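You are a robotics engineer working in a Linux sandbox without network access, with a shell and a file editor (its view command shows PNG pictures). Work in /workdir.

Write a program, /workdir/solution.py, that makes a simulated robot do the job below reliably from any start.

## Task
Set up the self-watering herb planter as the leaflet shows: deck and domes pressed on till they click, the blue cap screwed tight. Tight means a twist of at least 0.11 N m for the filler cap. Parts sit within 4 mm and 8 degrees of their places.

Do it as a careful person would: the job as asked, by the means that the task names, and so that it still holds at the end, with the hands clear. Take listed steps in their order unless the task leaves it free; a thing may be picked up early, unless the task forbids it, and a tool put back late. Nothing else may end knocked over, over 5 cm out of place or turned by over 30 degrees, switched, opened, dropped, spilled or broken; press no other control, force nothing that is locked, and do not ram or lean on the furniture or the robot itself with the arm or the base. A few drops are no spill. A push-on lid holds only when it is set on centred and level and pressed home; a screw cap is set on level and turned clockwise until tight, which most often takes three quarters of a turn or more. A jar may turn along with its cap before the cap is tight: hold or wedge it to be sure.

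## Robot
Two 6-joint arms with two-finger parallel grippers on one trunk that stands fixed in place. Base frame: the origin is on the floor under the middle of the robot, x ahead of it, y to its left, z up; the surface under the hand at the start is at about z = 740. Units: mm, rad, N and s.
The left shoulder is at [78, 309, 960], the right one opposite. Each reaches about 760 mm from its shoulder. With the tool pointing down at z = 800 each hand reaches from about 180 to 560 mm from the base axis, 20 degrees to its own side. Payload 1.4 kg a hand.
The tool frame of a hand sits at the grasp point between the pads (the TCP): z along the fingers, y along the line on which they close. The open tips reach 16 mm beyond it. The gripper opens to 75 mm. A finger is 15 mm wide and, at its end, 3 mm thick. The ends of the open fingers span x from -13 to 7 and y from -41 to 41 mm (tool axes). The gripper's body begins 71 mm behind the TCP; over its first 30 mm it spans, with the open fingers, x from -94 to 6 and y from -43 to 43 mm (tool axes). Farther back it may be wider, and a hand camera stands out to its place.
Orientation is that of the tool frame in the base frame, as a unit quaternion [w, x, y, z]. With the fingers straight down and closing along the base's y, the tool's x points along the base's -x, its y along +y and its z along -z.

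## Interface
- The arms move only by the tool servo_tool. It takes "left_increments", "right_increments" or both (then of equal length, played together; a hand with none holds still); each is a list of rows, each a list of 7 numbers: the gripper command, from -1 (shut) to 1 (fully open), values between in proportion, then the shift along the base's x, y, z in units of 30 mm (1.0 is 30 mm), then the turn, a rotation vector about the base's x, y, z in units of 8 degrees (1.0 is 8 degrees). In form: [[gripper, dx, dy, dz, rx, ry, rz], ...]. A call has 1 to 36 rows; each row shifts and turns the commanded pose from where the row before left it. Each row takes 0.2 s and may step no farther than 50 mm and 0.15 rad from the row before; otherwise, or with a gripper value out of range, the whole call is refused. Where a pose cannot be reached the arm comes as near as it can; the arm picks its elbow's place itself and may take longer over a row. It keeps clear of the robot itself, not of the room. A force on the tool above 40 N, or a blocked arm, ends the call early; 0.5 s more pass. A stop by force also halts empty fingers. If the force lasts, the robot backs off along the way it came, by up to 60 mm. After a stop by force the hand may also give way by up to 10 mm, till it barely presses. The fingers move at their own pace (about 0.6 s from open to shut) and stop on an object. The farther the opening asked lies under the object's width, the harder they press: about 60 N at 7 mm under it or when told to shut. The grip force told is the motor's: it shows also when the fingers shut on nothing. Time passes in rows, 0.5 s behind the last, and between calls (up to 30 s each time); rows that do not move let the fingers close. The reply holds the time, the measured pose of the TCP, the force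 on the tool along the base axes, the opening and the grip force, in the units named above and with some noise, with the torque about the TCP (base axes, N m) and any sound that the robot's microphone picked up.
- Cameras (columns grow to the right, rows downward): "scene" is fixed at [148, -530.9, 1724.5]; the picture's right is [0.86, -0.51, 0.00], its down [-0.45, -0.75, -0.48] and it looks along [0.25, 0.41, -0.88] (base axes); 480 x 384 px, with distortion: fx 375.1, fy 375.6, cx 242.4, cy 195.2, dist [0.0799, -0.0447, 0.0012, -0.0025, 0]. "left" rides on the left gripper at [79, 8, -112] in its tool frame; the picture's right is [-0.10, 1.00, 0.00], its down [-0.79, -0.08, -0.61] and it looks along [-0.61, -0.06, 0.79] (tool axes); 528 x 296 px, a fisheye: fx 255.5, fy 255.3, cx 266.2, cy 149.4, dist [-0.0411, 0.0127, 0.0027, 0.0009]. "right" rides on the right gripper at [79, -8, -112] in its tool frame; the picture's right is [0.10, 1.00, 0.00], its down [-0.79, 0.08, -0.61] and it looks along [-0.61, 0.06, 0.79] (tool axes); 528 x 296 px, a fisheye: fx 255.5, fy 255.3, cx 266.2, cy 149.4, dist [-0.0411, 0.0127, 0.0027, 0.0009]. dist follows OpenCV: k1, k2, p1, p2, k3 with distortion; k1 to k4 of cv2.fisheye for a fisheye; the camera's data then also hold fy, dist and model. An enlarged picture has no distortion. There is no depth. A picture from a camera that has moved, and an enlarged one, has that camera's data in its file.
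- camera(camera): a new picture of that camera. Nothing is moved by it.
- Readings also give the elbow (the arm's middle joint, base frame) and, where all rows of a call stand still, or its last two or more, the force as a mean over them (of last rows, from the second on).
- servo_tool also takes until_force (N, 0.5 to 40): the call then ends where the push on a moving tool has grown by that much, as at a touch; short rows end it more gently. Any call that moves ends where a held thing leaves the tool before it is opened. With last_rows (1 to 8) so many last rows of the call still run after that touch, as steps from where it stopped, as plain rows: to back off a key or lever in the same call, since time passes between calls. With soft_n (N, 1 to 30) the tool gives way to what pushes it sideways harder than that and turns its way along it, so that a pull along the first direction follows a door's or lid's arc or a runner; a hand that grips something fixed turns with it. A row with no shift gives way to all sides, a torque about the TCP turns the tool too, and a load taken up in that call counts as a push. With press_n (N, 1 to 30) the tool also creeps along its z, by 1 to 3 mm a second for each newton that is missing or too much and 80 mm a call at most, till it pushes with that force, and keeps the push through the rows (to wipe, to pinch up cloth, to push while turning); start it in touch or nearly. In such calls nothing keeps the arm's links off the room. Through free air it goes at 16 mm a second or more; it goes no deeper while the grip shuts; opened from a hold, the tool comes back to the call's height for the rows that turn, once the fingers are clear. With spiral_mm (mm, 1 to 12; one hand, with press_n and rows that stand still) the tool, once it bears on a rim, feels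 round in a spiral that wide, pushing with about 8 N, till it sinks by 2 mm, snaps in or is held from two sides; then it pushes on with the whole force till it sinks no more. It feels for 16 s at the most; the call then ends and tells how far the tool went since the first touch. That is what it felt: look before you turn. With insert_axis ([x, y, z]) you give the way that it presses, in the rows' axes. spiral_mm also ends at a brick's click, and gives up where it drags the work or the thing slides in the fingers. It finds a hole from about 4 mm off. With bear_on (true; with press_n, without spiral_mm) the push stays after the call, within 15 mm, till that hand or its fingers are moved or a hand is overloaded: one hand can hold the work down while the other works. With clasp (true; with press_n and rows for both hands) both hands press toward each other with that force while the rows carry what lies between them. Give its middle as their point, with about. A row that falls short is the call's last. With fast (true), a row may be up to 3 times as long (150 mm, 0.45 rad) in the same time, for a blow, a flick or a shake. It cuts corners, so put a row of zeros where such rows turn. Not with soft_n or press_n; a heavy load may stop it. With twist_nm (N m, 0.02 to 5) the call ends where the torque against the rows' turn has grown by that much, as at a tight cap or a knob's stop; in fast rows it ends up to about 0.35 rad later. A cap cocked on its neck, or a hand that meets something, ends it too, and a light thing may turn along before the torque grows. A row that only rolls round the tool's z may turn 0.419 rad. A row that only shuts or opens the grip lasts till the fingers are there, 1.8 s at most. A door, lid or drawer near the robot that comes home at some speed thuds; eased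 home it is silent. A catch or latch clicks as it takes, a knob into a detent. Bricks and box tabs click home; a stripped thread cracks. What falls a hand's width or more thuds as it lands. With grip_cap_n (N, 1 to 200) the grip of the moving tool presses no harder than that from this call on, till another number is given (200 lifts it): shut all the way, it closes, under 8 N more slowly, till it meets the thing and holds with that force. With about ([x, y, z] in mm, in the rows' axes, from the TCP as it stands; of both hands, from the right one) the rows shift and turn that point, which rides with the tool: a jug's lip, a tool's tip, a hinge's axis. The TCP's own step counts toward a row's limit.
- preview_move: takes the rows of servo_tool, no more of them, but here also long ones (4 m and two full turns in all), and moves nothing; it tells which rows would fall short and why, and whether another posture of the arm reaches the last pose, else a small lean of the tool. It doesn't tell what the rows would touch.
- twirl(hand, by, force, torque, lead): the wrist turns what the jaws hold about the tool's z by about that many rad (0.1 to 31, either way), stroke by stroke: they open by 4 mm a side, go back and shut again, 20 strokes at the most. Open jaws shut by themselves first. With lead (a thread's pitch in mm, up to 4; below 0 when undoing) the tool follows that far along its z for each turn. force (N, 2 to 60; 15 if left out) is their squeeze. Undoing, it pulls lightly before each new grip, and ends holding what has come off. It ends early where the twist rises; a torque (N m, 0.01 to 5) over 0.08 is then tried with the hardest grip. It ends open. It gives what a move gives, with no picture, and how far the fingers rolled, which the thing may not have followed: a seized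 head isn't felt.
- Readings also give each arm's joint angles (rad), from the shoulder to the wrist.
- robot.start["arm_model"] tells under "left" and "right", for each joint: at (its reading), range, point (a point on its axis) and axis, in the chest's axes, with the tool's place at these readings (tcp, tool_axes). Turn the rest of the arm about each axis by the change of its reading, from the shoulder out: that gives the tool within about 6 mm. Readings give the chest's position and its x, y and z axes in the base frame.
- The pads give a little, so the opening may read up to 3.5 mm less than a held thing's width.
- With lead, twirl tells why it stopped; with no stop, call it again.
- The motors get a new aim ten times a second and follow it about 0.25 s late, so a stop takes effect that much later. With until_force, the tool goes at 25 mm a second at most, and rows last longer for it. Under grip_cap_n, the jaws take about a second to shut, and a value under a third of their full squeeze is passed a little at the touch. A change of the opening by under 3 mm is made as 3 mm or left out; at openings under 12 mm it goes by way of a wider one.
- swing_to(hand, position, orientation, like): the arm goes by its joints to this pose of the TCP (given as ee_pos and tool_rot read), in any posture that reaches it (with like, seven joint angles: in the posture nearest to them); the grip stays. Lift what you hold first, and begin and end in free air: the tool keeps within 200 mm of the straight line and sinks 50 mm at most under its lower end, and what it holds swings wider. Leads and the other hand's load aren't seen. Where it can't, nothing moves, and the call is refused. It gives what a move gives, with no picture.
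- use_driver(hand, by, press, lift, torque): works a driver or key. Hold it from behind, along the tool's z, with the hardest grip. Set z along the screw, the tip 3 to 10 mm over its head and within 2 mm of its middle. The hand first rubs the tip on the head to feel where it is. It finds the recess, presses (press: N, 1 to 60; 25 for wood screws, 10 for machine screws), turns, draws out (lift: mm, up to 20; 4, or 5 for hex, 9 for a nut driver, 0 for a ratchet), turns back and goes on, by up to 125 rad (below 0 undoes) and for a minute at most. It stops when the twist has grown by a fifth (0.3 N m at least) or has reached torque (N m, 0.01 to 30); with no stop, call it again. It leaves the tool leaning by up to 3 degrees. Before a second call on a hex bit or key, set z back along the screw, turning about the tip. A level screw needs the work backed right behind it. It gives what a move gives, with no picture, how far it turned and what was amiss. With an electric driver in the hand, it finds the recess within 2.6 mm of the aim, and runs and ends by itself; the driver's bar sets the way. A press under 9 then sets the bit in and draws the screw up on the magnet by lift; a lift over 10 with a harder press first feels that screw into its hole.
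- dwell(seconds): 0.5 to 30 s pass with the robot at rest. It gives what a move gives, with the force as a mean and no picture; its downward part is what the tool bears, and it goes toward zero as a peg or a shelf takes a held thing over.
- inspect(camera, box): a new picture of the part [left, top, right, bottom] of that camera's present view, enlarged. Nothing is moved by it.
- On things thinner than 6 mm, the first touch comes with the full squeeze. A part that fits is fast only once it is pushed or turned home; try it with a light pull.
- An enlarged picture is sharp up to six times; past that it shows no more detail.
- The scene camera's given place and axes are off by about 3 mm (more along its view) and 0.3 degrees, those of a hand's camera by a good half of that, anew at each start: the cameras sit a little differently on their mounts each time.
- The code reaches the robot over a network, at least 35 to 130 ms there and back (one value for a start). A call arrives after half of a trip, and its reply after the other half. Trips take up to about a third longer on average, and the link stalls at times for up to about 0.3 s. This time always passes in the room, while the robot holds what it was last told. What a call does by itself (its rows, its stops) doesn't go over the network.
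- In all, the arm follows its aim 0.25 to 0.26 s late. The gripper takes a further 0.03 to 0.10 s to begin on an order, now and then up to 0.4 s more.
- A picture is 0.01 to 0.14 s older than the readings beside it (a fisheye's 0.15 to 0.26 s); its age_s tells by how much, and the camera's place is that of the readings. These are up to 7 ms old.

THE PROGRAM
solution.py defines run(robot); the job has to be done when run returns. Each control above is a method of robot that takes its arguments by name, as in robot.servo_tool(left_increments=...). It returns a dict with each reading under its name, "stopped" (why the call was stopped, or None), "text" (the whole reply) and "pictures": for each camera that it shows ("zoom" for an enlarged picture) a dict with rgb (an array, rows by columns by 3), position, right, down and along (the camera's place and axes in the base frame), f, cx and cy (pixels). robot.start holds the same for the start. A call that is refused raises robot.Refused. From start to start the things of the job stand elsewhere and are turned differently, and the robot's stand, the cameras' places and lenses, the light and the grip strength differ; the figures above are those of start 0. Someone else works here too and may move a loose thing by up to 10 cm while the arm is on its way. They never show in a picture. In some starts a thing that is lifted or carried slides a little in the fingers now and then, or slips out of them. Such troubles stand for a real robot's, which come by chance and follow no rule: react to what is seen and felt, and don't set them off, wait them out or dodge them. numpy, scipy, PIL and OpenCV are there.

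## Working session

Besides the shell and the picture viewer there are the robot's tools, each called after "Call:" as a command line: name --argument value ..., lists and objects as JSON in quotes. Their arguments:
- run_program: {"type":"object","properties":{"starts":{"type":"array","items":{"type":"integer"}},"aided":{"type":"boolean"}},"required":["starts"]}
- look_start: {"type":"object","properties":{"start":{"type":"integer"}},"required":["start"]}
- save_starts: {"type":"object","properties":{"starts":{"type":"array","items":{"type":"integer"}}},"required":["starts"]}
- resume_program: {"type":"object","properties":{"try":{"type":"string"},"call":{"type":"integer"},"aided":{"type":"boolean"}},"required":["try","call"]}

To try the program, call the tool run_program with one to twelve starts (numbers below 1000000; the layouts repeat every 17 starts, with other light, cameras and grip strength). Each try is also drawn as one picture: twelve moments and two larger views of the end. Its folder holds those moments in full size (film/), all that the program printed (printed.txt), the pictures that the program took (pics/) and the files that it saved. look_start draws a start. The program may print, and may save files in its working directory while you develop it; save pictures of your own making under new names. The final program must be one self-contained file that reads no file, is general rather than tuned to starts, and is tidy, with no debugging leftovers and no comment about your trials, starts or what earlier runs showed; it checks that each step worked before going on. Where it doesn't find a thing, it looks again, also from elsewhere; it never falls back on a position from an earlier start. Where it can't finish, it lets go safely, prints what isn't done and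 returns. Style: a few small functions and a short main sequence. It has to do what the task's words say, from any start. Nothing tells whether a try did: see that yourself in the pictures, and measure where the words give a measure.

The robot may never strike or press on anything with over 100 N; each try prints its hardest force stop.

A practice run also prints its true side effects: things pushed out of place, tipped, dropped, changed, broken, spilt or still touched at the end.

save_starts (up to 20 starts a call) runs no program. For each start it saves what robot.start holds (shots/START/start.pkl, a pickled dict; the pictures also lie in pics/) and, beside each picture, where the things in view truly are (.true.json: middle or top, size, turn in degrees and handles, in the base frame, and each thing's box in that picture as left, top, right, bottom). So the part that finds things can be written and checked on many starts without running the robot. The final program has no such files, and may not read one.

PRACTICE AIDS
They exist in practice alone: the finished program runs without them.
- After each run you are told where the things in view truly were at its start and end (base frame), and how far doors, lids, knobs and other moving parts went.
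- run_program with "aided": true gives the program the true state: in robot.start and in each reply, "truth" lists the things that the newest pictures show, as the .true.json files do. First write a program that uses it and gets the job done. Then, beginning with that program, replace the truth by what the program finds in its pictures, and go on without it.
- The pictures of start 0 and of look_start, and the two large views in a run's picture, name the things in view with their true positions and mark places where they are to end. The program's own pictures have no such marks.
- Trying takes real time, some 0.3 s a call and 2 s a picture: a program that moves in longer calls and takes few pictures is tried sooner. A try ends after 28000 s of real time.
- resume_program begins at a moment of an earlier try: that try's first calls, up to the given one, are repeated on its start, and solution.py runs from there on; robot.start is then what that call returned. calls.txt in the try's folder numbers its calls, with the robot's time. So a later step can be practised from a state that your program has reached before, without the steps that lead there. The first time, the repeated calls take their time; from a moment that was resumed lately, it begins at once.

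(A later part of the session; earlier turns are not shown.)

```bash
cd /workdir; cat src/c_vision.py src/d_arm.py
```

```text
# ---------------------------------------------------------------- seeing

WOOD = np.array([0.22, -0.45])
# Each colour as ranges of log(red / green), log(blue / green) and log(green), all taken against the table's.
COLOURS = {
    "trough": ((-0.75, -0.24), (-0.12, 0.42), (-1.9, 0.6)),
    "deck": ((-0.30, -0.08), (0.22, 0.58), (-0.35, 1.2)),
    "wick": ((0.17, 0.58), (-0.18, 0.25), (-1.3, 0.25)),
    "float": ((0.62, 3.0), (-0.3, 0.9), (-3.0, 0.1)),
    "cup": ((-0.5, -0.09), (0.24, 0.8), (-4.0, -0.72)),
    "pellet": ((-0.11, 0.28), (0.10, 0.45), (-2.4, -0.55)),
    "dome": ((-0.42, -0.06), (0.08, 0.6), (-0.5, 0.45)),
    "cap": ((-1.6, -0.33), (0.68, 2.0), (-2.4, 0.2)),
    "basil": ((-1.8, -0.36), (-0.6, 0.16), (-1.2, 0.4)),
    "thyme": ((-0.08, 0.7), (0.58, 1.9), (-2.0, 0.1)),
    "mint": ((-0.2, 0.15), (-2.6, -0.45), (-0.6, 0.7)),
    "wood": ((-0.09, 0.12), (-0.25, 0.14), (-1.1, 0.6)),
    "finger": ((-0.45, 0.0), (0.15, 0.8), (-4.0, -0.55)),
}


def tones(rgb):
    log = np.log(rgb + 4)
    return np.stack([log[..., 0] - log[..., 1], log[..., 2] - log[..., 1], log[..., 1]], -1)


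def sample(image, pixels):
    flat = pixels.reshape(-1, 2).astype(np.float32)
    rows = np.resize(flat, (len(flat) // 256 + 1, 256, 2))
    values = cv2.remap(image, rows, None, cv2.INTER_LINEAR, borderMode=cv2.BORDER_REPLICATE)
    return values.reshape(-1, *image.shape[2:])[:len(flat)].reshape(pixels.shape[:-1] + image.shape[2:])


def camera_pose(picture):
    axes = np.array([picture["right"], picture["down"], picture["along"]], float).T
    return pose(picture["position"], Rotation.from_matrix(axes).as_matrix())


def project(lens, points):
    """Pixels of points that are given in the camera's axes."""
    x, y, z = np.moveaxis(points, -1, 0)
    k = lens.get("dist")
    if lens.get("model") == "fisheye":
        off = np.hypot(x, y) + 1e-9
        angle = np.arctan2(off, z)
        scale = angle * np.polyval([k[3], k[2], k[1], k[0], 1], angle ** 2) / off
    else:
        scale = 1 / np.maximum(z, 1.0)
        if k is not None:
            scale = scale * np.polyval([k[1], k[0], 1], np.minimum((x * x + y * y) * scale ** 2, 1.0))
    return np.stack([lens["cx"] + lens["f"] * x * scale, lens["cy"] + lens.get("fy", lens["f"]) * y * scale], -1)


def rays(lens, pixels):
    """Directions, in the camera's axes, of the lines of sight through pixels."""
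    flat = (np.asarray(pixels, float) - (lens["cx"], lens["cy"])) / lens["f"]
    if lens.get("model") != "fisheye":
        return np.c_[flat, np.ones(len(flat))]
    seen = norm(flat, axis=1) + 1e-9
    angle = seen / (1 + lens["dist"][0] * seen ** 2 + lens["dist"][1] * seen ** 4)
    return np.c_[flat * (np.sin(angle) / seen)[:, None], np.cos(angle)]


class View:
    """A picture, with the table's tone in it to judge colours by."""

    def __init__(self, picture, wood=None, enlarged=False):
        self.lens, self.zoom = picture, picture["f"] / 255
        self.rgb = cv2.GaussianBlur(picture["rgb"].astype(np.float32), (0, 0), 0.7)
        self.tones = tones(cv2.GaussianBlur(self.rgb, (0, 0), 0.7))
        self.size = np.array(self.rgb.shape[1::-1])
        self.masks, self.camera, self.hiders = {}, None, []
        tint = WOOD if wood is None else wood[:2]
        flat = self.tones[::2, ::2].reshape(-1, 3)
        woody = flat[(np.abs(flat[:, :2] - tint) < (0.08, 0.14)).all(1) & (flat[:, 2] > 4)]
        if len(woody) > (0 if wood is None else 0.1 * len(flat)) and not enlarged:
            wood = np.r_[np.median(woody[:, :2], axis=0), np.percentile(woody[:, 2], 60)]
        self.wood = np.r_[WOOD, 4.8] if wood is None else wood

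    def mask(self, colour):
        """How well each pixel has that colour, from 0 to 1."""
        if colour not in self.masks:
            low, high = np.array(COLOURS[colour]).T
            tone = self.tones - self.wood
            inside = np.minimum(tone - low, high - tone) / (0.06, 0.08, 0.2) + 0.5
            self.masks[colour] = np.clip(inside, 0, 1).prod(-1).astype(np.float32)
        return self.masks[colour]

    def likeness(self, colour, pixels):
        """A milder mask at some pixels, which allows for shade and gloss."""
        low, high = np.array(COLOURS[colour]).T
        tone = sample(self.tones, pixels) - self.wood
        excess = np.maximum(np.maximum(low - tone, tone - high) + (0.02, 0.02, 0.1), 0) / (0.13, 0.18, 0.9)
        return np.exp(-(excess ** 2).sum(-1))

    @cached_property
    def clear(self):
        """Which pixels are not covered by the hiders."""
        clear = np.ones(self.rgb.shape[:2], np.float32)
        for solid, frame in self.hiders:
            points = apply(frame, solid.outline(inv(frame)[:3, 3], 6.0)[0])
            if (points[:, 2] > 1).sum() > 2:
                pixels = np.clip(project(self.lens, points[points[:, 2] > 1]), -3000, 3000)
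                cv2.fillConvexPoly(clear, cv2.convexHull(pixels.astype(np.int32)), 0)
        return clear

    def shows(self, points, border=3):
        pixels = project(self.lens, points)
        return (points[:, 2] > 10) & (pixels > border).all(1) & (pixels < self.size - 1 - border).all(1)


def edge_points(view, shape, placed, hiders=(), step=5.0):
    """The visible edges of a shape whose pose in the camera's axes is placed.

    Gives points (in the shape's axes), their pixels, the image normals toward the outer or darker side,
    each point's colour and whether it lies on a rim. Hiders are solids with poses in the camera's axes."""
    eye = inv(placed)[:3, 3]
    distance = norm(shape.points - eye, axis=1).mean()
    spacing = np.clip(step * distance / view.lens["f"], shape.radius / 60, max(shape.radius / 8, 1.5))
    groups = []
    for solid in shape.solids:
        points, tangents, outward = solid.outline(eye, spacing)
        keep = view.shows(apply(placed, points))
        for other in shape.solids:
            if other is not solid:
                keep[keep] = ~other.hides(eye, points[keep], 0.3, 9.0 if other.colour == solid.colour else 0.98)
        groups.append((points[keep], tangents[keep], outward[keep], solid.colour, False))
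    for points, tangents, outward, colour, half in shape.rims:
        keep = view.shows(apply(placed, points)) & (eye[2] - points[:, 2] > 0.25 * norm(eye - points, axis=1))
        keep &= half * ((points - eye) * outward).sum(1) >= 0
        for wall in shape.walls:
            keep[keep] = ~wall.hides(eye, points[keep])
        groups.append((points[keep], tangents[keep], outward[keep], colour, True))
    points, tangents, outward = (np.vstack([group[k] for group in groups]) for k in range(3))
    colours, on_rim = (np.concatenate([np.full(len(group[0]), group[k]) for group in groups]) for k in (3, 4))
    keep = np.ones(len(points), bool)
    for solid, frame in hiders:
        local = inv(frame)
        keep[keep] = ~solid.hides(local[:3, 3], apply(local @ placed, points[keep]), 1.0)
    points = points[keep]
    pixels = project(view.lens, apply(placed, points))
    along, out = (project(view.lens, apply(placed, points + 0.1 * way[keep])) - pixels for way in (tangents, outward))
    normals = along[:, ::-1] * (1, -1) / (norm(along, axis=1)[:, None] + 1e-9)
    normals *= np.sign((normals * out).sum(1))[:, None]
    return points, pixels, normals, colours[keep], on_rim[keep]


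def edge_strength(view, pixels, normals, colours, on_rim, offsets):
    """How much the picture looks like each edge at offsets (half a pixel apart) along its normal."""
    spots = pixels[:, None] + offsets[None, :, None] * normals[:, None]
    value = np.sqrt(sample(view.rgb, spots) + 2)
    change = np.zeros(value.shape)
    change[:, 2:-2] = value[:, 4:] - value[:, :-4]
    own = np.zeros(value.shape[:2])
    for colour in set(colours):
        own[colours == colour] = view.likeness(colour, spots[colours == colour])
    inner = np.maximum(np.roll(own, 4, axis=1), np.roll(own, 7, axis=1))
    outer = np.minimum(np.roll(own, -5, axis=1), np.roll(own, -8, axis=1))
    slope = np.where(on_rim[:, None], np.maximum(-change.sum(2), 0) / 1.73, norm(change, axis=2))
    weight = np.sqrt(inner) * np.where(on_rim[:, None], 1, 0.25 + 0.75 * np.clip(1 - outer / (inner + 0.02), 0, 1))
    weight[:, :8] = weight[:, -8:] = 0
    return slope, weight


def match_edges(view, shape, placed, hiders, span):
    """For each visible edge point the three likeliest places of the edge within span pixels."""
    points, pixels, normals, colours, on_rim = edge_points(view, shape, placed, hiders)
    if not len(points):
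        return None
    offsets = np.arange(-np.ceil(span) - 4, np.ceil(span) + 4.1, 0.5)
    slope, weight = edge_strength(view, pixels, normals, colours, on_rim, offsets)
    before, after = np.roll(slope, 1, axis=1), np.roll(slope, -1, axis=1)
    score = np.where((slope >= before) & (slope > after), weight * slope ** 2 / (slope ** 2 + 0.5 ** 2), 0)
    best = np.argsort(-score, axis=1)[:, :3]
    score, slope, before, after = (np.take_along_axis(v, best, 1) for v in (score, slope, before, after))
    places = offsets[best] + 0.25 * (after - before) / np.maximum(2 * slope - before - after, 1e-6)
    return view, points, normals, places + (pixels * normals).sum(1)[:, None], np.where(score > 0.12, score, 0)


def slide_onto(view, shape, placed, hiders, span):
    """Turns the line of sight by up to span pixels till the shape's outline lies on its colour."""
    _, pixels, normals, colours, on_rim = edge_points(view, shape, placed, hiders, 8.0)
    if (~on_rim).sum() < 8:
        return placed
    span *= view.zoom
    step = max(1.5, span / 20)
    grid = np.arange(-span, span + 0.1, step)
    shifts = np.stack(np.meshgrid(grid, grid), -1).reshape(-1, 2)
    score = -0.1 * (~on_rim).sum() * (norm(shifts, axis=1) / span) ** 2
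    for colour in set(colours[~on_rim]):
        chosen = (colours == colour) & ~on_rim
        mask = cv2.GaussianBlur(view.mask(colour), (0, 0), step / 2)
        for side in (1, -1):
            spots = (pixels - side * (1 + step) * normals)[chosen][:, None] + shifts
            score += side * sample(mask, spots).sum(0)
    lens, middle = view.lens, pixels.mean(0)
    old, new = (np.r_[(p - (lens["cx"], lens["cy"])) / lens["f"], 1] for p in (middle, middle + shifts[score.argmax()]))
    return pose(axes=turn(np.cross(old, new) / norm(old) / norm(new))) @ placed


def edge_misses(match, placed, swell, scale):
    """How far each edge lies from its likeliest place, how that changes with the pose, and how far to trust it."""
    view, points, normals, places, scores = match
    moved = apply(placed, points)
    steps = np.eye(3)[:, None] * 1e-3
    now = (project(view.lens, moved) * normals).sum(1)
    rates = ((project(view.lens, moved + steps) * normals).sum(2) - now).T @ placed[:3, :3] / 1e-3
    misses = places - now[:, None] - swell
    weights = scores / (1 + (misses / scale) ** 2) ** 2 / max(scale, 1.0) ** 2
    best = np.arange(len(points)), weights.argmax(1)
    return misses[best], np.c_[rates, np.cross(points, rates), np.ones(len(points))], weights[best]


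def fit_shape(views, shape, guess, doubt, hiders=(), span=8.0, prior=None):
    """Fits a shape's pose (in the camera's axes) to the edges in pictures from one place.

    Doubt is how far (mm, rad, in the shape's own axes) the pose may lie from the prior, or else the guess; span is
    how far to seek, in pixels of a plain picture. Blur may swell all edges alike, so that is fitted too.
    Gives the pose, the share of the edges that were found, and the pose's covariance."""
    placed, prior, swell = guess.copy(), guess if prior is None else prior, 0.0
    stiffness = np.diag(1 / np.r_[doubt, 0.5] ** 2)
    for widths in np.geomspace([max(span * view.zoom, 3.0) for view in views], 2.0, 5):
        matches = [(match_edges(view, shape, placed, hiders, width), width) for view, width in zip(views, widths)]
        if not any(match for match, _ in matches):
            return guess, 0.0, inv(stiffness)[:6, :6]
        for part in np.geomspace(0.67, 0.27, 4):
            misses, rates, weights = map(np.concatenate, zip(*(edge_misses(match, placed, swell, max(part * width, 0.6))
                                                              for match, width in matches if match)))
            information = rates.T @ (rates * weights[:, None]) + stiffness
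            pull = rates.T @ (misses * weights) + stiffness @ np.r_[gap(np.eye(4), inv(placed) @ prior), -swell]
            step = np.linalg.solve(information, pull)
            placed, swell = placed @ nudge(step[:6]), swell + step[6]
    return placed, ((weights > 0) & (np.abs(misses) < 1.5)).sum() / max(len(misses), 20), inv(information)[:6, :6]


# ---------------------------------------------------------------- arms

UPPER_ARM, FOREARM, WRIST_LINK = 264.05, np.array([-59.9, 245.0]), 74.0
WRIST_TO_TCP = np.array([43.9, 0.0, 166.3])
LOW = np.array([-2.5, -1.45, 0.12, -1.47, -1.45, -1.98])
HIGH = np.array([2.5, 1.98, 2.95, 1.47, 1.45, 1.98])
STIFFNESS = np.array([80.0, 80, 80, 10, 10, 10])
# In rad of the command: what friction and sag take, and the play that the readings do not show.
FRICTION = np.array([10, 28, 16.5, 18, 18, 20]) / 1000
SAG = np.array([0, -5, -3, -1, 0, 0]) / 1000
PLAY = np.array([2.5, 0.5, 0.5, 2.5, 1.5, 0]) / 1000
OPEN = 75.0


def spin(axis, angles):
    """Poses that are turned about the x, y or z axis by each of the angles."""
    frames = np.tile(np.eye(4), np.shape(angles) + (1, 1))
    i, j = (axis + 1) % 3, (axis + 2) % 3
    frames[..., i, i] = frames[..., j, j] = np.cos(angles)
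    frames[..., j, i] = np.sin(angles)
    frames[..., i, j] = -frames[..., j, i]
    return frames


LINKS = ((2, (0, 0, 0)), (1, (20, 0, 0)), (1, (0, 0, UPPER_ARM)), (1, (FOREARM[0], 0, FOREARM[1])),
         (0, (0, 0, WRIST_LINK)), (2, (0, 0, 0)))


def chain(base, joints):
    """The poses of the six joints and of the tool."""
    frames = [base]
    for k, (axis, shift) in enumerate(LINKS):
        frames.append(frames[-1] @ pose(shift) @ spin(axis, joints[..., k]))
    return frames[1:] + [frames[-1] @ pose(WRIST_TO_TCP)]


def jacobian(base, joints, point=None):
    """How each joint shifts and turns the tool, or a point that rides with it."""
    *frames, tool = chain(base, joints)
    axes = np.array([frame[:3, axis] for frame, (axis, _) in zip(frames, LINKS)])
    return np.vstack([np.cross(axes, (tool[:3, 3] if point is None else point) - np.array(frames)[:, :3, 3]).T, axes.T])


def solve_joints(base, tools):
    """Joint angles for tool poses, elbow up; not a number where the arm is too short."""
    tools = inv(base) @ tools
    wrist = tools[..., :3, 3] - tools[..., :3, :3] @ WRIST_TO_TCP
    first = np.arctan2(wrist[..., 1], wrist[..., 0])
    local = spin(2, -first) @ tools
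    pitch = np.arctan2(local[..., 0, 2], local[..., 2, 2]) % (2 * np.pi)
    out = np.hypot(wrist[..., 0], wrist[..., 1]) - 20 - WRIST_LINK * np.sin(pitch)
    up = wrist[..., 2] - WRIST_LINK * np.cos(pitch)
    length = norm(FOREARM)
    cosine = (out ** 2 + up ** 2 - UPPER_ARM ** 2 - length ** 2) / (2 * UPPER_ARM * length)
    bend = np.arccos(np.where(np.abs(cosine) <= 1, cosine, np.nan))
    second = np.arctan2(out, up) - np.arctan2(length * np.sin(bend), UPPER_ARM + length * np.cos(bend))
    third = bend - np.arctan2(*FOREARM)
    return np.stack([first, second, third, pitch - second - third, -np.arcsin(np.clip(local[..., 1, 2], -1, 1)),
                     np.arctan2(local[..., 1, 0], local[..., 1, 1])], -1)


def eased(count):
    """Shares of a way, row by row, that start softly and end more softly."""
    speed = np.minimum(np.minimum(np.arange(1, count + 1) / 2, np.arange(count, 0, -1) / 4), 1)
    return np.cumsum(speed) / speed.sum()


class Arm:
    """One arm, steered in its joints so that their friction can be allowed for.

    Joint angles and poses are the true ones as far as they are known: the readings plus learned offsets."""

    def __init__(self, robot, side, sounds):
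        self.robot, self.side, self.sounds = robot, side, sounds
        self.inward = 1 if side == "right" else -1
        self.base = self.true_base = pose((60, -300 * self.inward, 960))
        self.offsets, self.slack, self.bias = np.zeros(6), np.zeros(6), SAG
        self.friction, self.opening_asked, self.burden = FRICTION, OPEN, 0.0
        self.read(robot.start)
        self.aim = self.as_read(self.reading)
        self.lens = robot.start["pictures"][side]
        self.mount = self.seen_mount = inv(self.aim) @ camera_pose(self.lens)

    def as_read(self, joints):
        return chain(self.base, joints)[-1]

    def forward(self, joints):
        return chain(self.true_base, joints)[-1]

    def solve(self, tools):
        """Joint angles for tool poses; not a number where they are out of reach."""
        joints = solve_joints(self.true_base, tools)
        fine = ((joints - self.offsets > LOW) & (joints - self.offsets < HIGH)).all(-1, keepdims=True)
        return np.where(fine, joints, np.nan)

    def around(self, bearing, radius, height, heading=0.0, tilt=0.0):
        """A tool pose told from the shoulder, in degrees that count toward the other arm."""
        bearing, heading = rad(bearing) * self.inward, rad(bearing + heading) * self.inward
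        place = self.base[:2, 3] + radius * np.array([np.cos(bearing), np.sin(bearing)])
        return tool_pose((*place, height), heading, rad(tilt))

    @property
    def joints(self):
        return self.reading + self.offsets - self.slack

    @property
    def place(self):
        return self.forward(self.joints)

    @property
    def camera(self):
        return self.place @ self.mount

    def read(self, reply):
        joints = np.delete(reply[self.side + "_joint angles"], 2) - (0, 0, 0, 0, np.pi / 2, 0)
        joints *= (self.inward, 1, 1, 1, self.inward, self.inward)
        rates = jacobian(self.base, joints)[:3]
        miss = reply[self.side + "_ee_pos"] - self.as_read(joints)[:3, 3]
        self.reading = joints + rates.T @ np.linalg.solve(rates @ rates.T + np.eye(3) * 200 ** 2, miss)
        self.opening, self.reply = reply[self.side + "_opening"], reply

    def send(self, commands, **options):
        """Plays joint commands, one a row; tells whether all of them ran."""
        rows, grip = [], self.opening_asked / OPEN * 2 - 1
        for target in self.as_read(np.array(commands)) if len(commands) else [self.aim]:
            step = gap(self.aim, target)
            parts = int(np.ceil(max(norm(step[:3]) / 49, norm(step[3:]) / 0.148, 1)))
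            rows += [[grip, *(step / parts / np.repeat([30, rad(8)], 3)).tolist()]] * parts
            self.aim = target
        for batch in np.array_split(rows, (len(rows) + 35) // 36):
            self.read(self.robot.servo_tool(**{self.side + "_increments": batch.tolist()}, **options))
            text = self.reply["text"]
            trace("sent", self, len(batch))  # DEV
            self.sounds += re.findall(r"\b(snap|pop)\b", text)
            if self.reply["stopped"] or "now the measured one" in text or "out of reach" in text:
                self.rest()
                return False
        return True

    def rest(self):
        """Sets the command to where the arm is."""
        self.aim = self.as_read(self.reading)
        x, y, z, w = Rotation.from_matrix(self.aim[:3, :3]).as_quat()
        try:
            self.read(self.robot.swing_to(hand=self.side, position=self.aim[:3, 3].tolist(), orientation=[w, x, y, z]))
        except self.robot.Refused:
            pass

    def drag(self, joints):
        """What friction takes of the commands; at the shoulder it grows with the reach."""
        reach = norm(chain(np.eye(4), joints)[4][:2, 3])
        return self.friction + np.eye(6)[1] * (reach - 415) * 6e-5

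    def load(self, force, joints):
        """How far the commands have to lie beyond the joints for the fingertips to exert a force."""
        tips = apply(self.forward(joints), (0, 0, 10))
        return force @ jacobian(self.true_base, joints, tips)[:3] / 1000 / STIFFNESS

    def follow(self, path, speeds=40.0, push=0.0, free=True, least=6, **options):
        """Goes through joint angles at speeds in mm a row, and ends pushing down with a force."""
        path = np.vstack([self.joints, path])
        tools = self.forward(path)
        steps = np.array([gap(a, b) for a, b in zip(tools, tools[1:])])
        effort = np.maximum(norm(steps[:, :3], axis=1), norm(steps[:, 3:], axis=1) * 330) / speeds
        effort = np.r_[0, np.cumsum(np.maximum(effort, np.abs(np.diff(path, axis=0)).max(1) / 0.2) + 1e-6)]
        times = eased(max(least, int(effort[-1] + 3))) * effort[-1]
        course = np.vstack([path[:1], np.stack([np.interp(times, effort, joint) for joint in path.T], 1)])
        way, mark, commands = np.zeros(6), path[0], []
        for k, joints in enumerate(course):
            ahead = course[min(k + (3 if k == 0 else 1), len(course) - 1)] - mark
            moving = (np.abs(ahead) > 0.0015) | (ahead * way > 0)
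            way, mark = np.where(moving, np.sign(ahead), way), np.where(moving, joints, mark)
            self.slack = np.where(way == 0, self.slack, way * PLAY)
            still = joints - self.offsets + self.slack + self.bias + self.load(self.burden * UP, joints)
            commands.append(still + way * self.drag(joints))
        last, load = commands[-1], self.load(-push * UP, path[-1])
        ending = [last + load / 2, last + load, last + load] if push else [last, still]
        done = self.send([(commands[0] + self.reading + self.bias) / 2, *commands, *ending], **options)
        trace("follow", self, path, way, free and done and not push)  # DEV
        if done and free and not push:
            miss = np.clip(path[-1] - self.joints, -0.015, 0.015) * (np.abs(course[-1] - course[-6:][0]) > 0.003)
            self.bias = np.clip(self.bias + 0.2 * miss, SAG - 0.015, SAG + 0.015)
            self.friction = np.clip(self.friction + 0.1 * miss * way, FRICTION * 0.6, FRICTION * 1.6)
        return done

    def line(self, *tools, start=None):
        """Joint angles along straight ways from pose to pose."""
        frames = []
        for a, b in zip((self.place if start is None else start, *tools), tools):
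            step = gap(a, b)
            count = int(max(norm(step[:3]) / 10, norm(step[3:]) / 0.05)) + 1
            frames += [pose(a[:3, 3] + step[:3] * u, turn(step[3:] * u) @ a[:3, :3])
                       for u in np.linspace(0, 1, count + 1)[1:]]
        return self.solve(np.array(frames))

    def glide(self, *tools, speed=12.0, **options):
        path = self.line(*tools)
        if np.isnan(path[-1]).any():
            raise Trouble(f"the {self.side} arm does not reach")
        return self.follow(path[~np.isnan(path).any(1)], speed, **options)

    def trim(self, frame, goal, free_way):
        """Brings a pose that rides with the tool in line with a goal, by the wrist, which is the most exact.

        It may lie off along the free way, and may lean."""
        wanted = np.zeros((3, 6))
        wanted[:2, :3], wanted[2, 5] = np.linalg.svd(free_way[None])[2][1:], 100
        local = inv(self.place) @ frame
        for _ in range(3):
            frame = self.place @ local
            miss = wanted @ gap(frame, goal)
            if norm(miss) < 0.9:
                break
            rates = wanted @ jacobian(self.true_base, self.joints, frame[:3, 3])[:, 3:]
            step = np.linalg.solve(rates.T @ rates + 100 * np.eye(3), rates.T @ miss)
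            self.follow([self.joints + np.r_[0, 0, 0, np.clip(step, -0.05, 0.05)]], least=3)

    def dip(self, frame, goal, depth, wiggle=0.0):
        """Lowers a pose that rides with the tool to a goal, by the shoulder alone so that it cannot stray.

        It goes on by a depth with the wrist's help; where it has caught on an edge, that rubs it outward."""
        local = inv(self.place) @ frame
        rates = jacobian(self.true_base, self.joints, frame[:3, 3])[:3]
        self.trim(frame, goal, rates[:, 1])
        entry = self.joints + np.eye(6)[1] * min(goal[2, 3] - 1.5 - (self.place @ local)[2, 3], 0) / rates[2, 1]
        shifts = np.outer((0, 1, -1, 1, -1, 1, 0), wiggle * self.place[:3, 1]) - np.outer(np.linspace(0, depth, 7), UP)
        steps = shifts @ np.linalg.pinv(rates * (0, 1, 0, 1, 1, 0)).T
        self.follow(entry + steps, np.r_[4, np.full(6, 2.5)], free=False)

    def bear(self, force):
        """Pushes for a moment with a force on what the fingertips rest on."""
        start, load = self.reading + self.bias, self.load(force, self.joints)
        load += np.sign(load) * self.drag(self.joints) * (np.abs(load) > 0.02)
        rows = int(norm(gap(self.as_read(start), self.as_read(start + load))[:3]) / 46) + 1
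        ramp = start + np.linspace(0, 1, rows + 1)[:, None] * load
        self.send([*ramp[1:], ramp[-1], ramp[-1], *ramp[-2::-1]])

    def relax(self):
        self.send([self.reading + self.bias + self.load(self.burden * UP, self.joints)])

    def grip(self, opening, force=200):
        self.opening_asked = float(np.clip(opening, 0, OPEN))
        self.send([], grip_cap_n=force)
```

```bash
cd /workdir; cat src/e_find.py src/f_parts.py src/g_plan.py
```

```text
# ---------------------------------------------------------------- finding

FINGERTIPS = Shape([Solid(piece.points * (1, side, 1) + (0, side * OPEN / 2, 0), "finger")
                    for piece in FINGER_PIECES[:2] for side in (1, -1)])
FINGER_BIAS = np.array([0.0, 0.0, -2.0])
ANYWHERE = (40, 40, 40, 0.12, 0.12, 0.2)


def on_level(view, camera, pixels, height):
    """Where the lines of sight through pixels meet a level plane."""
    ways = rays(view.lens, pixels) @ camera[:3, :3].T
    return camera[:3, 3] + ways * ((height - camera[2, 3]) / np.minimum(ways[:, 2], -1e-3))[:, None]


def in_workspace(points):
    return (points[..., 0] > 170) & (points[..., 0] < 860) & (np.abs(points[..., 1] - 70) < 680)


def patches(view, colour, least):
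    """The pixels of each patch of that colour, largest first."""
    mask = cv2.morphologyEx((view.mask(colour) > 0.5).astype(np.uint8), cv2.MORPH_OPEN, np.ones((2, 2), np.uint8))
    _, labels, stats, _ = cv2.connectedComponentsWithStats(mask)
    order = 1 + np.argsort(-stats[1:, cv2.CC_STAT_AREA])[:20]
    return [np.argwhere(labels == k)[:, ::-1] for k in order if stats[k, cv2.CC_STAT_AREA] >= least]


def best_fit(views, shape, guesses, doubt, hiders, span=10.0, slide=0.0):
    """The best of the fits that begin at several poses, each also slid onto the shape's colour."""
    fits = []
    for guess in guesses:
        starts = [guess] + ([slide_onto(views[0], shape, guess, hiders, slide)] if slide else [])
        fits += [fit_shape(views, shape, start, doubt, hiders, span, guess) for start in starts]
    return max(fits, key=lambda fit: fit[1], default=(np.eye(4), 0.0, None))


def oblong_guesses(view, camera, kind):
    """Poses that a trough or a deck may have, going by the patches of its colour."""
    guesses = []
    for pixels in patches(view, kind, 1500)[:3]:
        points = on_level(view, camera, pixels[::5], TABLE + (40 if kind == "trough" else DECK_TOP))
        middle, size, angle = cv2.minAreaRect(points[:, :2].astype(np.float32))
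        if in_workspace(points).mean() > 0.95 and 170 < max(size) < 420 and 70 < min(size) < 230:
            yaw = rad(angle) + (size[0] < size[1]) * np.pi / 2
            spare = max(300 - max(size), 0) / 2
            guesses += [pose((*middle, TABLE), yaw=yaw) @ pose((shift, 0, 0), yaw=end)
                        for shift in ((-spare, spare) if spare > 15 else (0,)) for end in (0, np.pi)]
    return guesses


def calibrate(arms, sightings, places):
    """Fits the arms' errors, the cameras' mounts and the places of trough and deck to their sightings."""
    kinds = sorted(places)
    spread = np.tile([0.04] * 6 + [0.8] * 3 + [0.004] * 3 + [3, 0.015, 0.015], len(arms))
    by, joints, kind, seen, whitening = zip(*sightings)
    by, kind = [arms.index(arm) for arm in by], [kinds.index(name) for name in kind]

    def unpack(values):
        errors = values[:len(spread)].reshape(len(arms), -1)
        return (errors[:, :6], np.array([arm.seen_mount @ nudge(e[6:12]) for arm, e in zip(arms, errors)]),
                np.array([arm.base @ nudge(np.r_[0, 0, e[12:], 0]) for arm, e in zip(arms, errors)]),
                np.array([pose((x, y, TABLE), yaw=yaw) for x, y, yaw in values[len(spread):].reshape(-1, 3)]))

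    def misses(values):
        offsets, mounts, bases, spots = unpack(values)
        off = inv(chain(bases[by], joints + offsets[by])[-1] @ mounts[by] @ seen) @ spots[kind]
        off = np.einsum("nij,nj->ni", whitening, np.c_[off[:, :3, 3], turn_vector(off[:, :3, :3])])
        return np.r_[values[:len(spread)] / spread, off.ravel()]

    flat = np.ravel([(*places[name][:2, 3], yaw_of(places[name])) for name in kinds])
    found = least_squares(misses, np.r_[0 * spread, flat], x_scale="jac", loss="soft_l1", f_scale=3, max_nfev=25)
    *errors, spots = unpack(found.x)
    for arm, error in zip(arms, zip(*errors)):
        arm.offsets, arm.mount, arm.true_base = error
    trace("calibrated", found.fun[len(spread):].reshape(-1, 6), found.x[:len(spread)])  # DEV
    return dict(zip(kinds, spots))


HALF_TURN = pose(yaw=np.pi)


def own_fingers(mount, opening):
    """The gripper's solids in the axes of its camera."""
    return gripper_pieces(inv(mount), opening)


def find_mount(views, mount):
    """The camera's pose on the tool, from where the open fingers are seen."""
    fits = [fit_shape([view], FINGERTIPS, inv(mount), (3, 3, 3, 0.003, 0.003, 0.003))[0] for view in views]
    shift = np.median([(mount @ fit)[:3, 3] for fit in fits], axis=0)
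    return pose(FINGER_BIAS - shift) @ mount


def sight_oblong(view, camera, hiders, kind, known):
    """Fits trough or deck in a picture; also tells how much better it fits this way round than the other."""
    shape, fit = SHAPES[kind], (None, 0.0, None)
    if known is not None:
        fit = best_fit([view], shape, [inv(camera) @ known], ANYWHERE, hiders, 16, 50)
    if fit[1] < 0.75:
        guesses = [inv(camera) @ guess for guess in oblong_guesses(view, camera, kind)]
        fit = max(fit, best_fit([view], shape, guesses, ANYWHERE, hiders, 20), key=lambda fit: fit[1])
    if fit[1] < 0.5 or len(edge_points(view, shape, fit[0], hiders)[0]) < 70:
        return None
    fits = [fit_shape([view], shape, fit[0] @ end, ANYWHERE, hiders, 4) for end in (np.eye(4), HALF_TURN)]
    fits.sort(key=lambda fit: -fit[1])
    return (*fits[0], fits[0][1] - fits[1][1]) if fits[0][1] > 0.68 else None


def find_oblongs(arms, looks):
    """Poses of trough and deck from looks (arm, joint readings, view); calibrates the arms on the way."""
    places, votes, sightings = {}, {"trough": 0.0, "deck": 0.0}, []
    for arm in arms:
        arm.mount = arm.seen_mount
    for arm, joints, view in looks:
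        camera, count = arm.forward(joints + arm.offsets) @ arm.mount, len(sightings)
        for kind in votes:
            known = places[kind] @ (HALF_TURN if votes[kind] < 0 else np.eye(4)) if kind in places else None
            found = sight_oblong(view, camera, own_fingers(arm.mount, OPEN), kind, known)
            trace("sight", kind, found and found[1], found and found[3])  # DEV
            if found:
                seen, _, covariance, lead = found
                if places.setdefault(kind, camera @ seen)[:3, 0] @ (camera @ seen)[:3, 0] < 0:
                    seen, lead = seen @ HALF_TURN, -lead
                votes[kind] += lead
                noise = covariance + np.diag(np.square([1.0, 1.0, 1.0, 0.005, 0.005, 0.005]))
                sightings.append((arm, joints, kind, seen, np.linalg.cholesky(inv(noise)).T))
        if len(sightings) > count:
            places = calibrate(arms, sightings, places)
    return {kind: place @ HALF_TURN if votes[kind] < 0 else place for kind, place in places.items()}


CELL = 4.0
GRID = np.stack(np.meshgrid(np.arange(180, 880, CELL), np.arange(-560, 760, CELL), indexing="ij"), -1)
RACK_Z = 8.0
# What stands out of each part: from height, to height, least and greatest radius.
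BULK = {"wick": (0, 40, 5, 5), "float": (0, 17, 9, 9), "cup": (0, 43, 19, 25), "pellet": (0, 47, 16, 16),
        "dome": (0, 43, 23, 24), "cap": (0, 17, 17, 18), **{name: (32, 52, 4, 18) for name in MARKERS}}


def at_height(places, height):
    return np.concatenate([places, np.full(places.shape[:-1] + (1,), TABLE + height)], -1)


def seen_at(view, image, points):
    """A mask's values at points in the room; nothing where they are out of sight."""
    local = apply(inv(view.camera), points)
    pixels = project(view.lens, local)
    inside = (local[..., 2] > 10) & (pixels > 0).all(-1) & (pixels < view.size - 1).all(-1)
    return sample(image * view.clear, pixels) * inside


def table_top(views):
    """Which cells lie on the table."""
    wood = sum(seen_at(view, view.mask("wood"), at_height(GRID, 0)) for view in views) > 1.5
    _, labels, stats, _ = cv2.connectedComponentsWithStats(wood.astype(np.uint8))
    cells = np.argwhere(labels == 1 + stats[1:, cv2.CC_STAT_AREA].argmax())[:, ::-1].astype(np.int32)
    return cv2.fillConvexPoly(np.zeros(wood.shape, np.uint8), cv2.convexHull(cells), 1) > 0


def evidence(view, kind, floor=0.0):
    """For each cell of the table how much the view speaks for or against a part that stands there."""
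    low, high, least, most = np.add(BULK[kind], (floor, floor, 0, 0))
    middles, mask = at_height(GRID, (low + high) / 2), view.mask(kind)
    distance = norm(middles - view.camera[:3, 3], axis=-1)
    score = -seen_at(view, cv2.erode(view.mask("wood"), np.ones((5, 5))), middles)
    hit = seen_at(view, mask, middles) > 0.3
    away = (middles[hit] - view.camera[:3, 3]) * (1, 1, 0)
    away /= norm(away, axis=1)[:, None] + 1e-9
    ways = np.stack([away, -away, np.cross(away, UP), np.cross(UP, away)])
    rises = np.array([1, -1, 0, 0])[:, None, None] * UP * (high - low) / 2
    inner = seen_at(view, mask, middles[hit] + 0.65 * (rises + least * ways)).mean(0)
    around = middles[hit] + 1.1 * rises + (most + 2 + 3 * distance[hit, None] / view.lens["f"]) * ways
    score[hit] = (inner * (1 - seen_at(view, mask, around).mean(0))) ** 2 * (0.3 + 0.7 * seen_at(view, view.mask("wood"), around).max(0))
    return score * np.minimum(350 / distance, 1) ** 2


def peaks(score, apart, least=0.15):
    """The best cells of a score, each with its score, that lie apart."""
    score, found = cv2.GaussianBlur(score.astype(np.float32), (0, 0), 0.7), []
    while score.max() > least and len(found) < 8:
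        place = GRID[np.unravel_index(score.argmax(), score.shape)]
        found.append((place, score.max()))
        score[norm(GRID - place, axis=-1) < apart] = 0
    return found


def find_leaflet(views):
    """The pose of the middle of the leaflet's lower edge; its y axis points to the back."""
    points = at_height(GRID, 4)
    white = sum(seen_at(view, view.mask("deck"), points) for view in views)
    wood = sum(seen_at(view, view.mask("wood"), points) for view in views)
    paper = ((white - 3 * wood) / (white + 3 * wood + 0.5)).astype(np.float32)
    offsets = CELL * np.moveaxis(np.mgrid[-62:63, -62:63], 0, -1)
    found = []
    for yaw in rad(np.arange(-125, -54, 2.5)):
        x, y = np.moveaxis(offsets @ turn(UP * yaw)[:2, :2], -1, 0)
        pattern = 2.0 * ((np.abs(x) < 210) & (y > 0) & (y < 20)) - ((np.abs(x) < 235) & (np.abs(y) < 20))
        score = cv2.filter2D(paper, -1, pattern / np.abs(pattern).sum(), borderType=cv2.BORDER_CONSTANT)
        found.append((score.max(), yaw, *GRID[np.unravel_index(score.argmax(), score.shape)]))
    score, yaw, x, y = max(found)
    trace("leaflet", score)  # DEV
    return pose((x, y, TABLE), yaw=yaw)


# ---------------------------------------------------------------- keeping clear

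class Thing:
    """Something at a pose on another thing, in a hand (on an arm) or in the room (on nothing)."""

    def __init__(self, kind, local, on=None, mouth=0.0, fall=0.0):
        self.kind, self.local, self.on, self.mouth, self.fall = kind, local, on, mouth, fall
        self.fitted = False

    @property
    def place(self):
        return self.local if self.on is None else self.on.place @ self.local

    @place.setter
    def place(self, frame):
        self.local = frame if self.on is None else inv(self.on.place) @ frame

    @property
    def root(self):
        """The lowest of the things that this one rests on."""
        return self.on.root if isinstance(self.on, Thing) else self

    def hand_to(self, other):
        frame, self.on = self.place, other
        self.place = frame


def post(top, radius, x=0.0, y=0.0):
    return x, y, top, 0, 0, radius, 0


def crate(top, a, b, x=0.0, y=0.0, slope=0.0):
    return x, y, top, a, b, 0, slope


# Each thing as upright blocks that the hand has to keep off.
BLOCKS = {
    "room": [crate(0, 2000, 2000), crate(120, 166, 600), crate(600, 100, 80)],
    "leaflet": [crate(140, 212, 72, 0, 72, 1.88)],
    "rack": [crate(RACK_Z, 45, 22), crate(RACK_Z + 14, 11, 8)],
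    "trough": [crate(RIM, 150, 1.5, 0, 58.5), crate(RIM, 150, 1.5, 0, -58.5), crate(RIM, 1.5, 60, 148.5),
               crate(RIM, 1.5, 60, -148.5), crate(FLOOR, 150, 60), post(28, 14, *FLOAT_XY),
               *(post(20, 9.5, x, CUP_Y) for x in CUP_X)],
    "deck": [crate(DECK_TOP, 150, 60), crate(34, 35, 4, *FIN_XY), post(24, 13, *NECK_XY),
             *(crate(26, 10.4, 6.9, x, SLOT_Y) for x in CUP_X)],
    "wick": [post(40, 5)], "float": [post(17, 9), post(82, 3)], "cup": [post(31, 25), post(43, 20)],
    "pellet": [post(47, 16)], "dome": [post(45, 24)], "cap": [post(17, 18)],
    **{name: [crate(44, 18, 2.5)] for name in MARKERS},
}


def blocks_of(things):
    return np.array([(*apply(thing.place, block[:3]), yaw_of(thing.place), *block[3:])
                     for thing in things for block in BLOCKS[thing.kind]], np.float32)


def clearances(points, blocks):
    """Distances from points to each block."""
    x, y, z, yaw, a, b, radius, slope = blocks.T
    dx, dy, dz = (points[..., k, None].astype(np.float32) - middle for k, middle in enumerate((x, y, z)))
    along, across = dx * np.cos(yaw) + dy * np.sin(yaw), dy * np.cos(yaw) - dx * np.sin(yaw)
    side = np.sqrt(np.maximum(np.abs(along) - a, 0) ** 2 + np.maximum(np.abs(across) - b, 0) ** 2) - radius
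    above = (dz - slope * np.clip(across, -b, b)) / np.hypot(1, slope)
    return np.sqrt(np.maximum(side, 0) ** 2 + np.maximum(above, 0) ** 2)


@cache
def hand_balls(opening):
    """The hand as balls (x, y, z, radius) in the tool's axes."""
    balls = [(86, -9, -121, 13), (86, 9, -121, 13), (55, 0, -130, 6), (25, 0, -135, 6)]
    balls += [(-44, 0, z, 40) for z in (-140, -190, -240)]
    balls += [(x, y, z, 6) for x in np.linspace(-88, 0, 6) for y in np.linspace(-44, 44, 6) for z in (-68, -100)
              if z > -70 or abs(y) > 40 or x in (0, -88)]
    heights, backs, thicknesses = np.array(FINGER[::-1]).T
    for z in np.linspace(16, -62, 11):
        back, thick = np.interp(z, heights, backs), np.interp(z, heights, thicknesses)
        section = [(x, thick) for x in np.linspace(back, 6.5, int(2.8 - back / 11))] + [(back, 0), (6.5, 0)]
        balls += [(x, side * (opening / 2 + y), z, 0) for x, y in section for side in (1, -1)]
    balls = np.array(balls, float)
    balls[:, 3] += 0.03 * norm(balls[:, :3] - (0, 0, 16), axis=1)
    return balls


def part_balls(kind, local=np.eye(4)):
    points = SHAPES[kind].points[::len(SHAPES[kind].points) // 40 + 1]
    if kind == "deck":
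        points = np.array([(x, y, 0) for x in np.linspace(-150, 150, 21) for y in np.linspace(-60, 60, 9)])
    return np.c_[apply(local, points), np.zeros(len(points))]


def room_for(frames, balls, blocks):
    """For each pose of a set of balls their least distance to each block that is near."""
    points = balls[:, :3] @ np.swapaxes(frames[..., :3, :3], -1, -2) + frames[..., None, :3, 3]
    reach = norm(balls[:, :3], axis=1).max() + 40
    near = clearances(frames[..., :3, 3].reshape(-1, 3), blocks).min(0) < reach
    return (clearances(points, blocks[near | (np.arange(len(blocks)) == 0)]) - balls[:, 3, None].astype(np.float32)).min(-2)


def way_to(arm, goal, balls, blocks):
    """Joint angles, and speeds for them, of a way to a pose that stays well clear of all blocks."""
    def legs(tool):
        rise = max(TABLE + 135 - apply(tool, balls[:, :3])[:, 2].min(), 0)
        outward = (tool[:3, 3] - arm.base[:3, 3]) * (1, 1, 0)
        shifts = [UP * height + outward / norm(outward) * reach for height in (0, rise / 2, rise, rise + 50)
                  for reach in (0, -40, 40, -80, -130, 90)]
        found = [(norm(shift), arm.line(pose(shift) @ tool, start=tool)) for shift in shifts]
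        return [(length, leg) for length, leg in found if np.isfinite(leg).all() and leg[-1, 2] > min(leg[0, 2], 0.9) - 0.01]

    start, last = arm.joints, arm.solve(goal)
    if np.isnan(last).any():
        raise Trouble(f"the {arm.side} arm does not reach")
    outs, ins = legs(arm.place) or [(0, start[None])], legs(goal)
    best = (-np.inf,)
    for _, out, back in sorted(((a + b, out, back) for a, out in outs for b, back in ins), key=lambda way: way[0])[:250]:
        middle = np.linspace(out[-1], back[-1], int(np.abs(out[-1] - back[-1]).max() / 0.07) + 2)
        path = np.vstack([start, out[1::2], middle, back[-2::-2], last])
        tools = arm.forward(path)
        room = room_for(tools, balls, blocks).min(-1)
        gone = np.r_[0, np.cumsum(norm(np.diff(tools[:, :3, 3], axis=0), axis=1))]
        wanted = np.minimum(np.minimum(room[0] + 0.2 * gone, room[-1] + 0.2 * (gone[-1] - gone)), 28)
        spare = min((room - 0.85 * wanted).min(), 0)
        best = max(best, (spare, path, np.clip(room * 1.2, 14, 40)), key=lambda way: way[0])
        if spare == 0:
            break
    trace("way", best[0])  # DEV
    return best[1], best[2]


# ---------------------------------------------------------------- choosing grasps

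LIFT = 18.0
TILTS = rad(np.array([-45, -30, -15, 0, 10, 20, 28, 35, 41, 47, 52, 57, 62]))
# Where the fingers may take a part: x, y, height of their tips, heading, and the part's width there.
HANDLES = {
    "wick": [(0, 0, 21, 0, 10), (0, 0, 29, 0, 10)], "float": [(0, 0, 56, 0, 6)], "cup": [(0, 0, 34.5, 0, 40)],
    "pellet": [(0, 0, 31, 0, 32), (0, 0, 38, 0, 32)], "dome": [(0, 0, 16, 0, 48), (0, 0, 26, 0, 48)],
    "cap": [(0, 0, 4.5, 0, 35), (0, 0, 8, 0, 35)], "button": [(0, 0, 0, 0, 0)],
    "deck": [(CUP_X[1], SLOT_Y, 15, 90, 20.8), (*FIN_XY, 16, -90, 70), (*FIN_XY, 16, 0, 8), (*FIN_XY, 16, 180, 8)],
    **{name: [(0, 0, 26, 90, 36)] for name in MARKERS},
}


class Grasp:
    """The pose of an arm's tool in the axes of the part that it takes."""

    def __init__(self, arm, kind, handle, tilt):
        x, y, height, heading, self.width = handle
        self.arm, self.tilt, slant = arm, tilt, np.sin(tilt)
        self.short = height > HANDLES[kind][0][2] + 3
        self.blind = kind == "deck" and heading % 180 == 0
        tips = tool_pose((x, y, height + (6.75 - 5 * abs(slant)) * abs(slant)), rad(heading), tilt)
        self.hold = tips @ pose((0.5 - 5 * slant, 0, -16))

    def backed(self, tools, share=1.0):
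        """Where the hand waits and looks before it goes to the tool poses; steeply above them where room is short."""
        back, up = (5, 35) if self.short else (40, 20)
        return raised(tools @ pose((0, 0, -back * share)), up * share)

    def strain(self, places, mouth, spare, blocks):
        """What speaks against the grasp with the part at each of the places: reach, slant, things in the way."""
        tools = places @ self.hold
        stages = np.array([raised(tools, mouth + LIFT), tools, *(self.backed(raised(tools, mouth), u) for u in (0.5, 1))])
        joints = self.arm.solve(stages)
        limits = np.minimum(joints - LOW, HIGH - joints).min(0)
        bend = joints[..., 2].min(0) - 0.24
        cost = 1.5 * (1 - np.cos(self.tilt)) + 0.3 * self.short + 2 * np.maximum(1.05 - bend, 0) ** 2
        cost += 15 * (np.maximum(0.22 - limits, 0) ** 2).sum(1) + joints[1, :, 4:] ** 2 @ (0.2, 0.03)
        fine = (bend > 0.3) & (limits > 0.04).all(1)
        if fine.any():
            room = room_for(stages[1:, fine], hand_balls(min(self.width + spare, OPEN)), blocks).min(0)
            cost[fine] += (np.maximum(1 - room / 14, 0) ** 2).sum(1) + 4 * np.maximum(2 - room, 0).sum(1)
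        return np.where(fine, cost, np.inf)


def all_grasps(arms, kind):
    return [Grasp(arm, kind, handle, tilt) for arm in arms for handle in HANDLES[kind] for tilt in TILTS]


def spins(kind):
    """The turns about its own axis that make no difference to a part."""
    return spin(2, rad(np.arange(0, 360, 360 if kind == "deck" else 180 if kind in MARKERS else 10)))


def best_turns(grasps, spot, blocks, taking):
    """For each grasp the least strain at a spot, and the turn of the part that has it."""
    turns = spins(spot.kind)
    costs = np.array([grasp.strain(spot.place @ turns, spot.mouth, 20 if taking else 8, blocks) for grasp in grasps])
    return costs.min(1), turns[costs.argmin(1)]


def next_move(arms, thing, goal, rests, blocks):
    """The first of the cheapest series of moves that brings a thing to its goal, by way of rests if need be.

    Gives the grasp and the spot to go to; both the thing's and the spot's axes are turned to suit the grasp."""
    grasps = all_grasps(arms, thing.kind)
    spots = [thing, goal]
    options = [best_turns(grasps, spot, blocks, spot is thing) for spot in spots]
    options[1][0][:] += [np.inf if grasp.blind else 100 * max(grasp.tilt - 0.85, 0) ** 2 for grasp in grasps]
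    if (options[0][0] + options[1][0]).min() > options[0][0].min() + options[1][0].min() + 1.2:
        spots += rests
        options += [best_turns(grasps, spot, blocks, True) for spot in rests]
    costs = np.array([option[0] for option in options])
    moves = (costs[:, None] + costs).min(2) + 1.0
    to_go = np.where(np.arange(len(spots)) == 1, 0, np.inf)
    for _ in range(3):
        to_go[2:] = np.minimum(to_go, (moves + to_go).min(1))[2:]
    k = (moves[0] + to_go).argmin()
    trace("plan", thing.kind, moves[0, k] + to_go[k], k)  # DEV
    if moves[0, k] + to_go[k] > 30:
        raise Trouble(f"no way to bring the {thing.kind} to its place")
    chosen = (costs[0] + costs[k]).argmin()
    for n in (0, k):
        spots[n].local = spots[n].local @ options[n][1][chosen]
    return grasps[chosen], spots[k]
```

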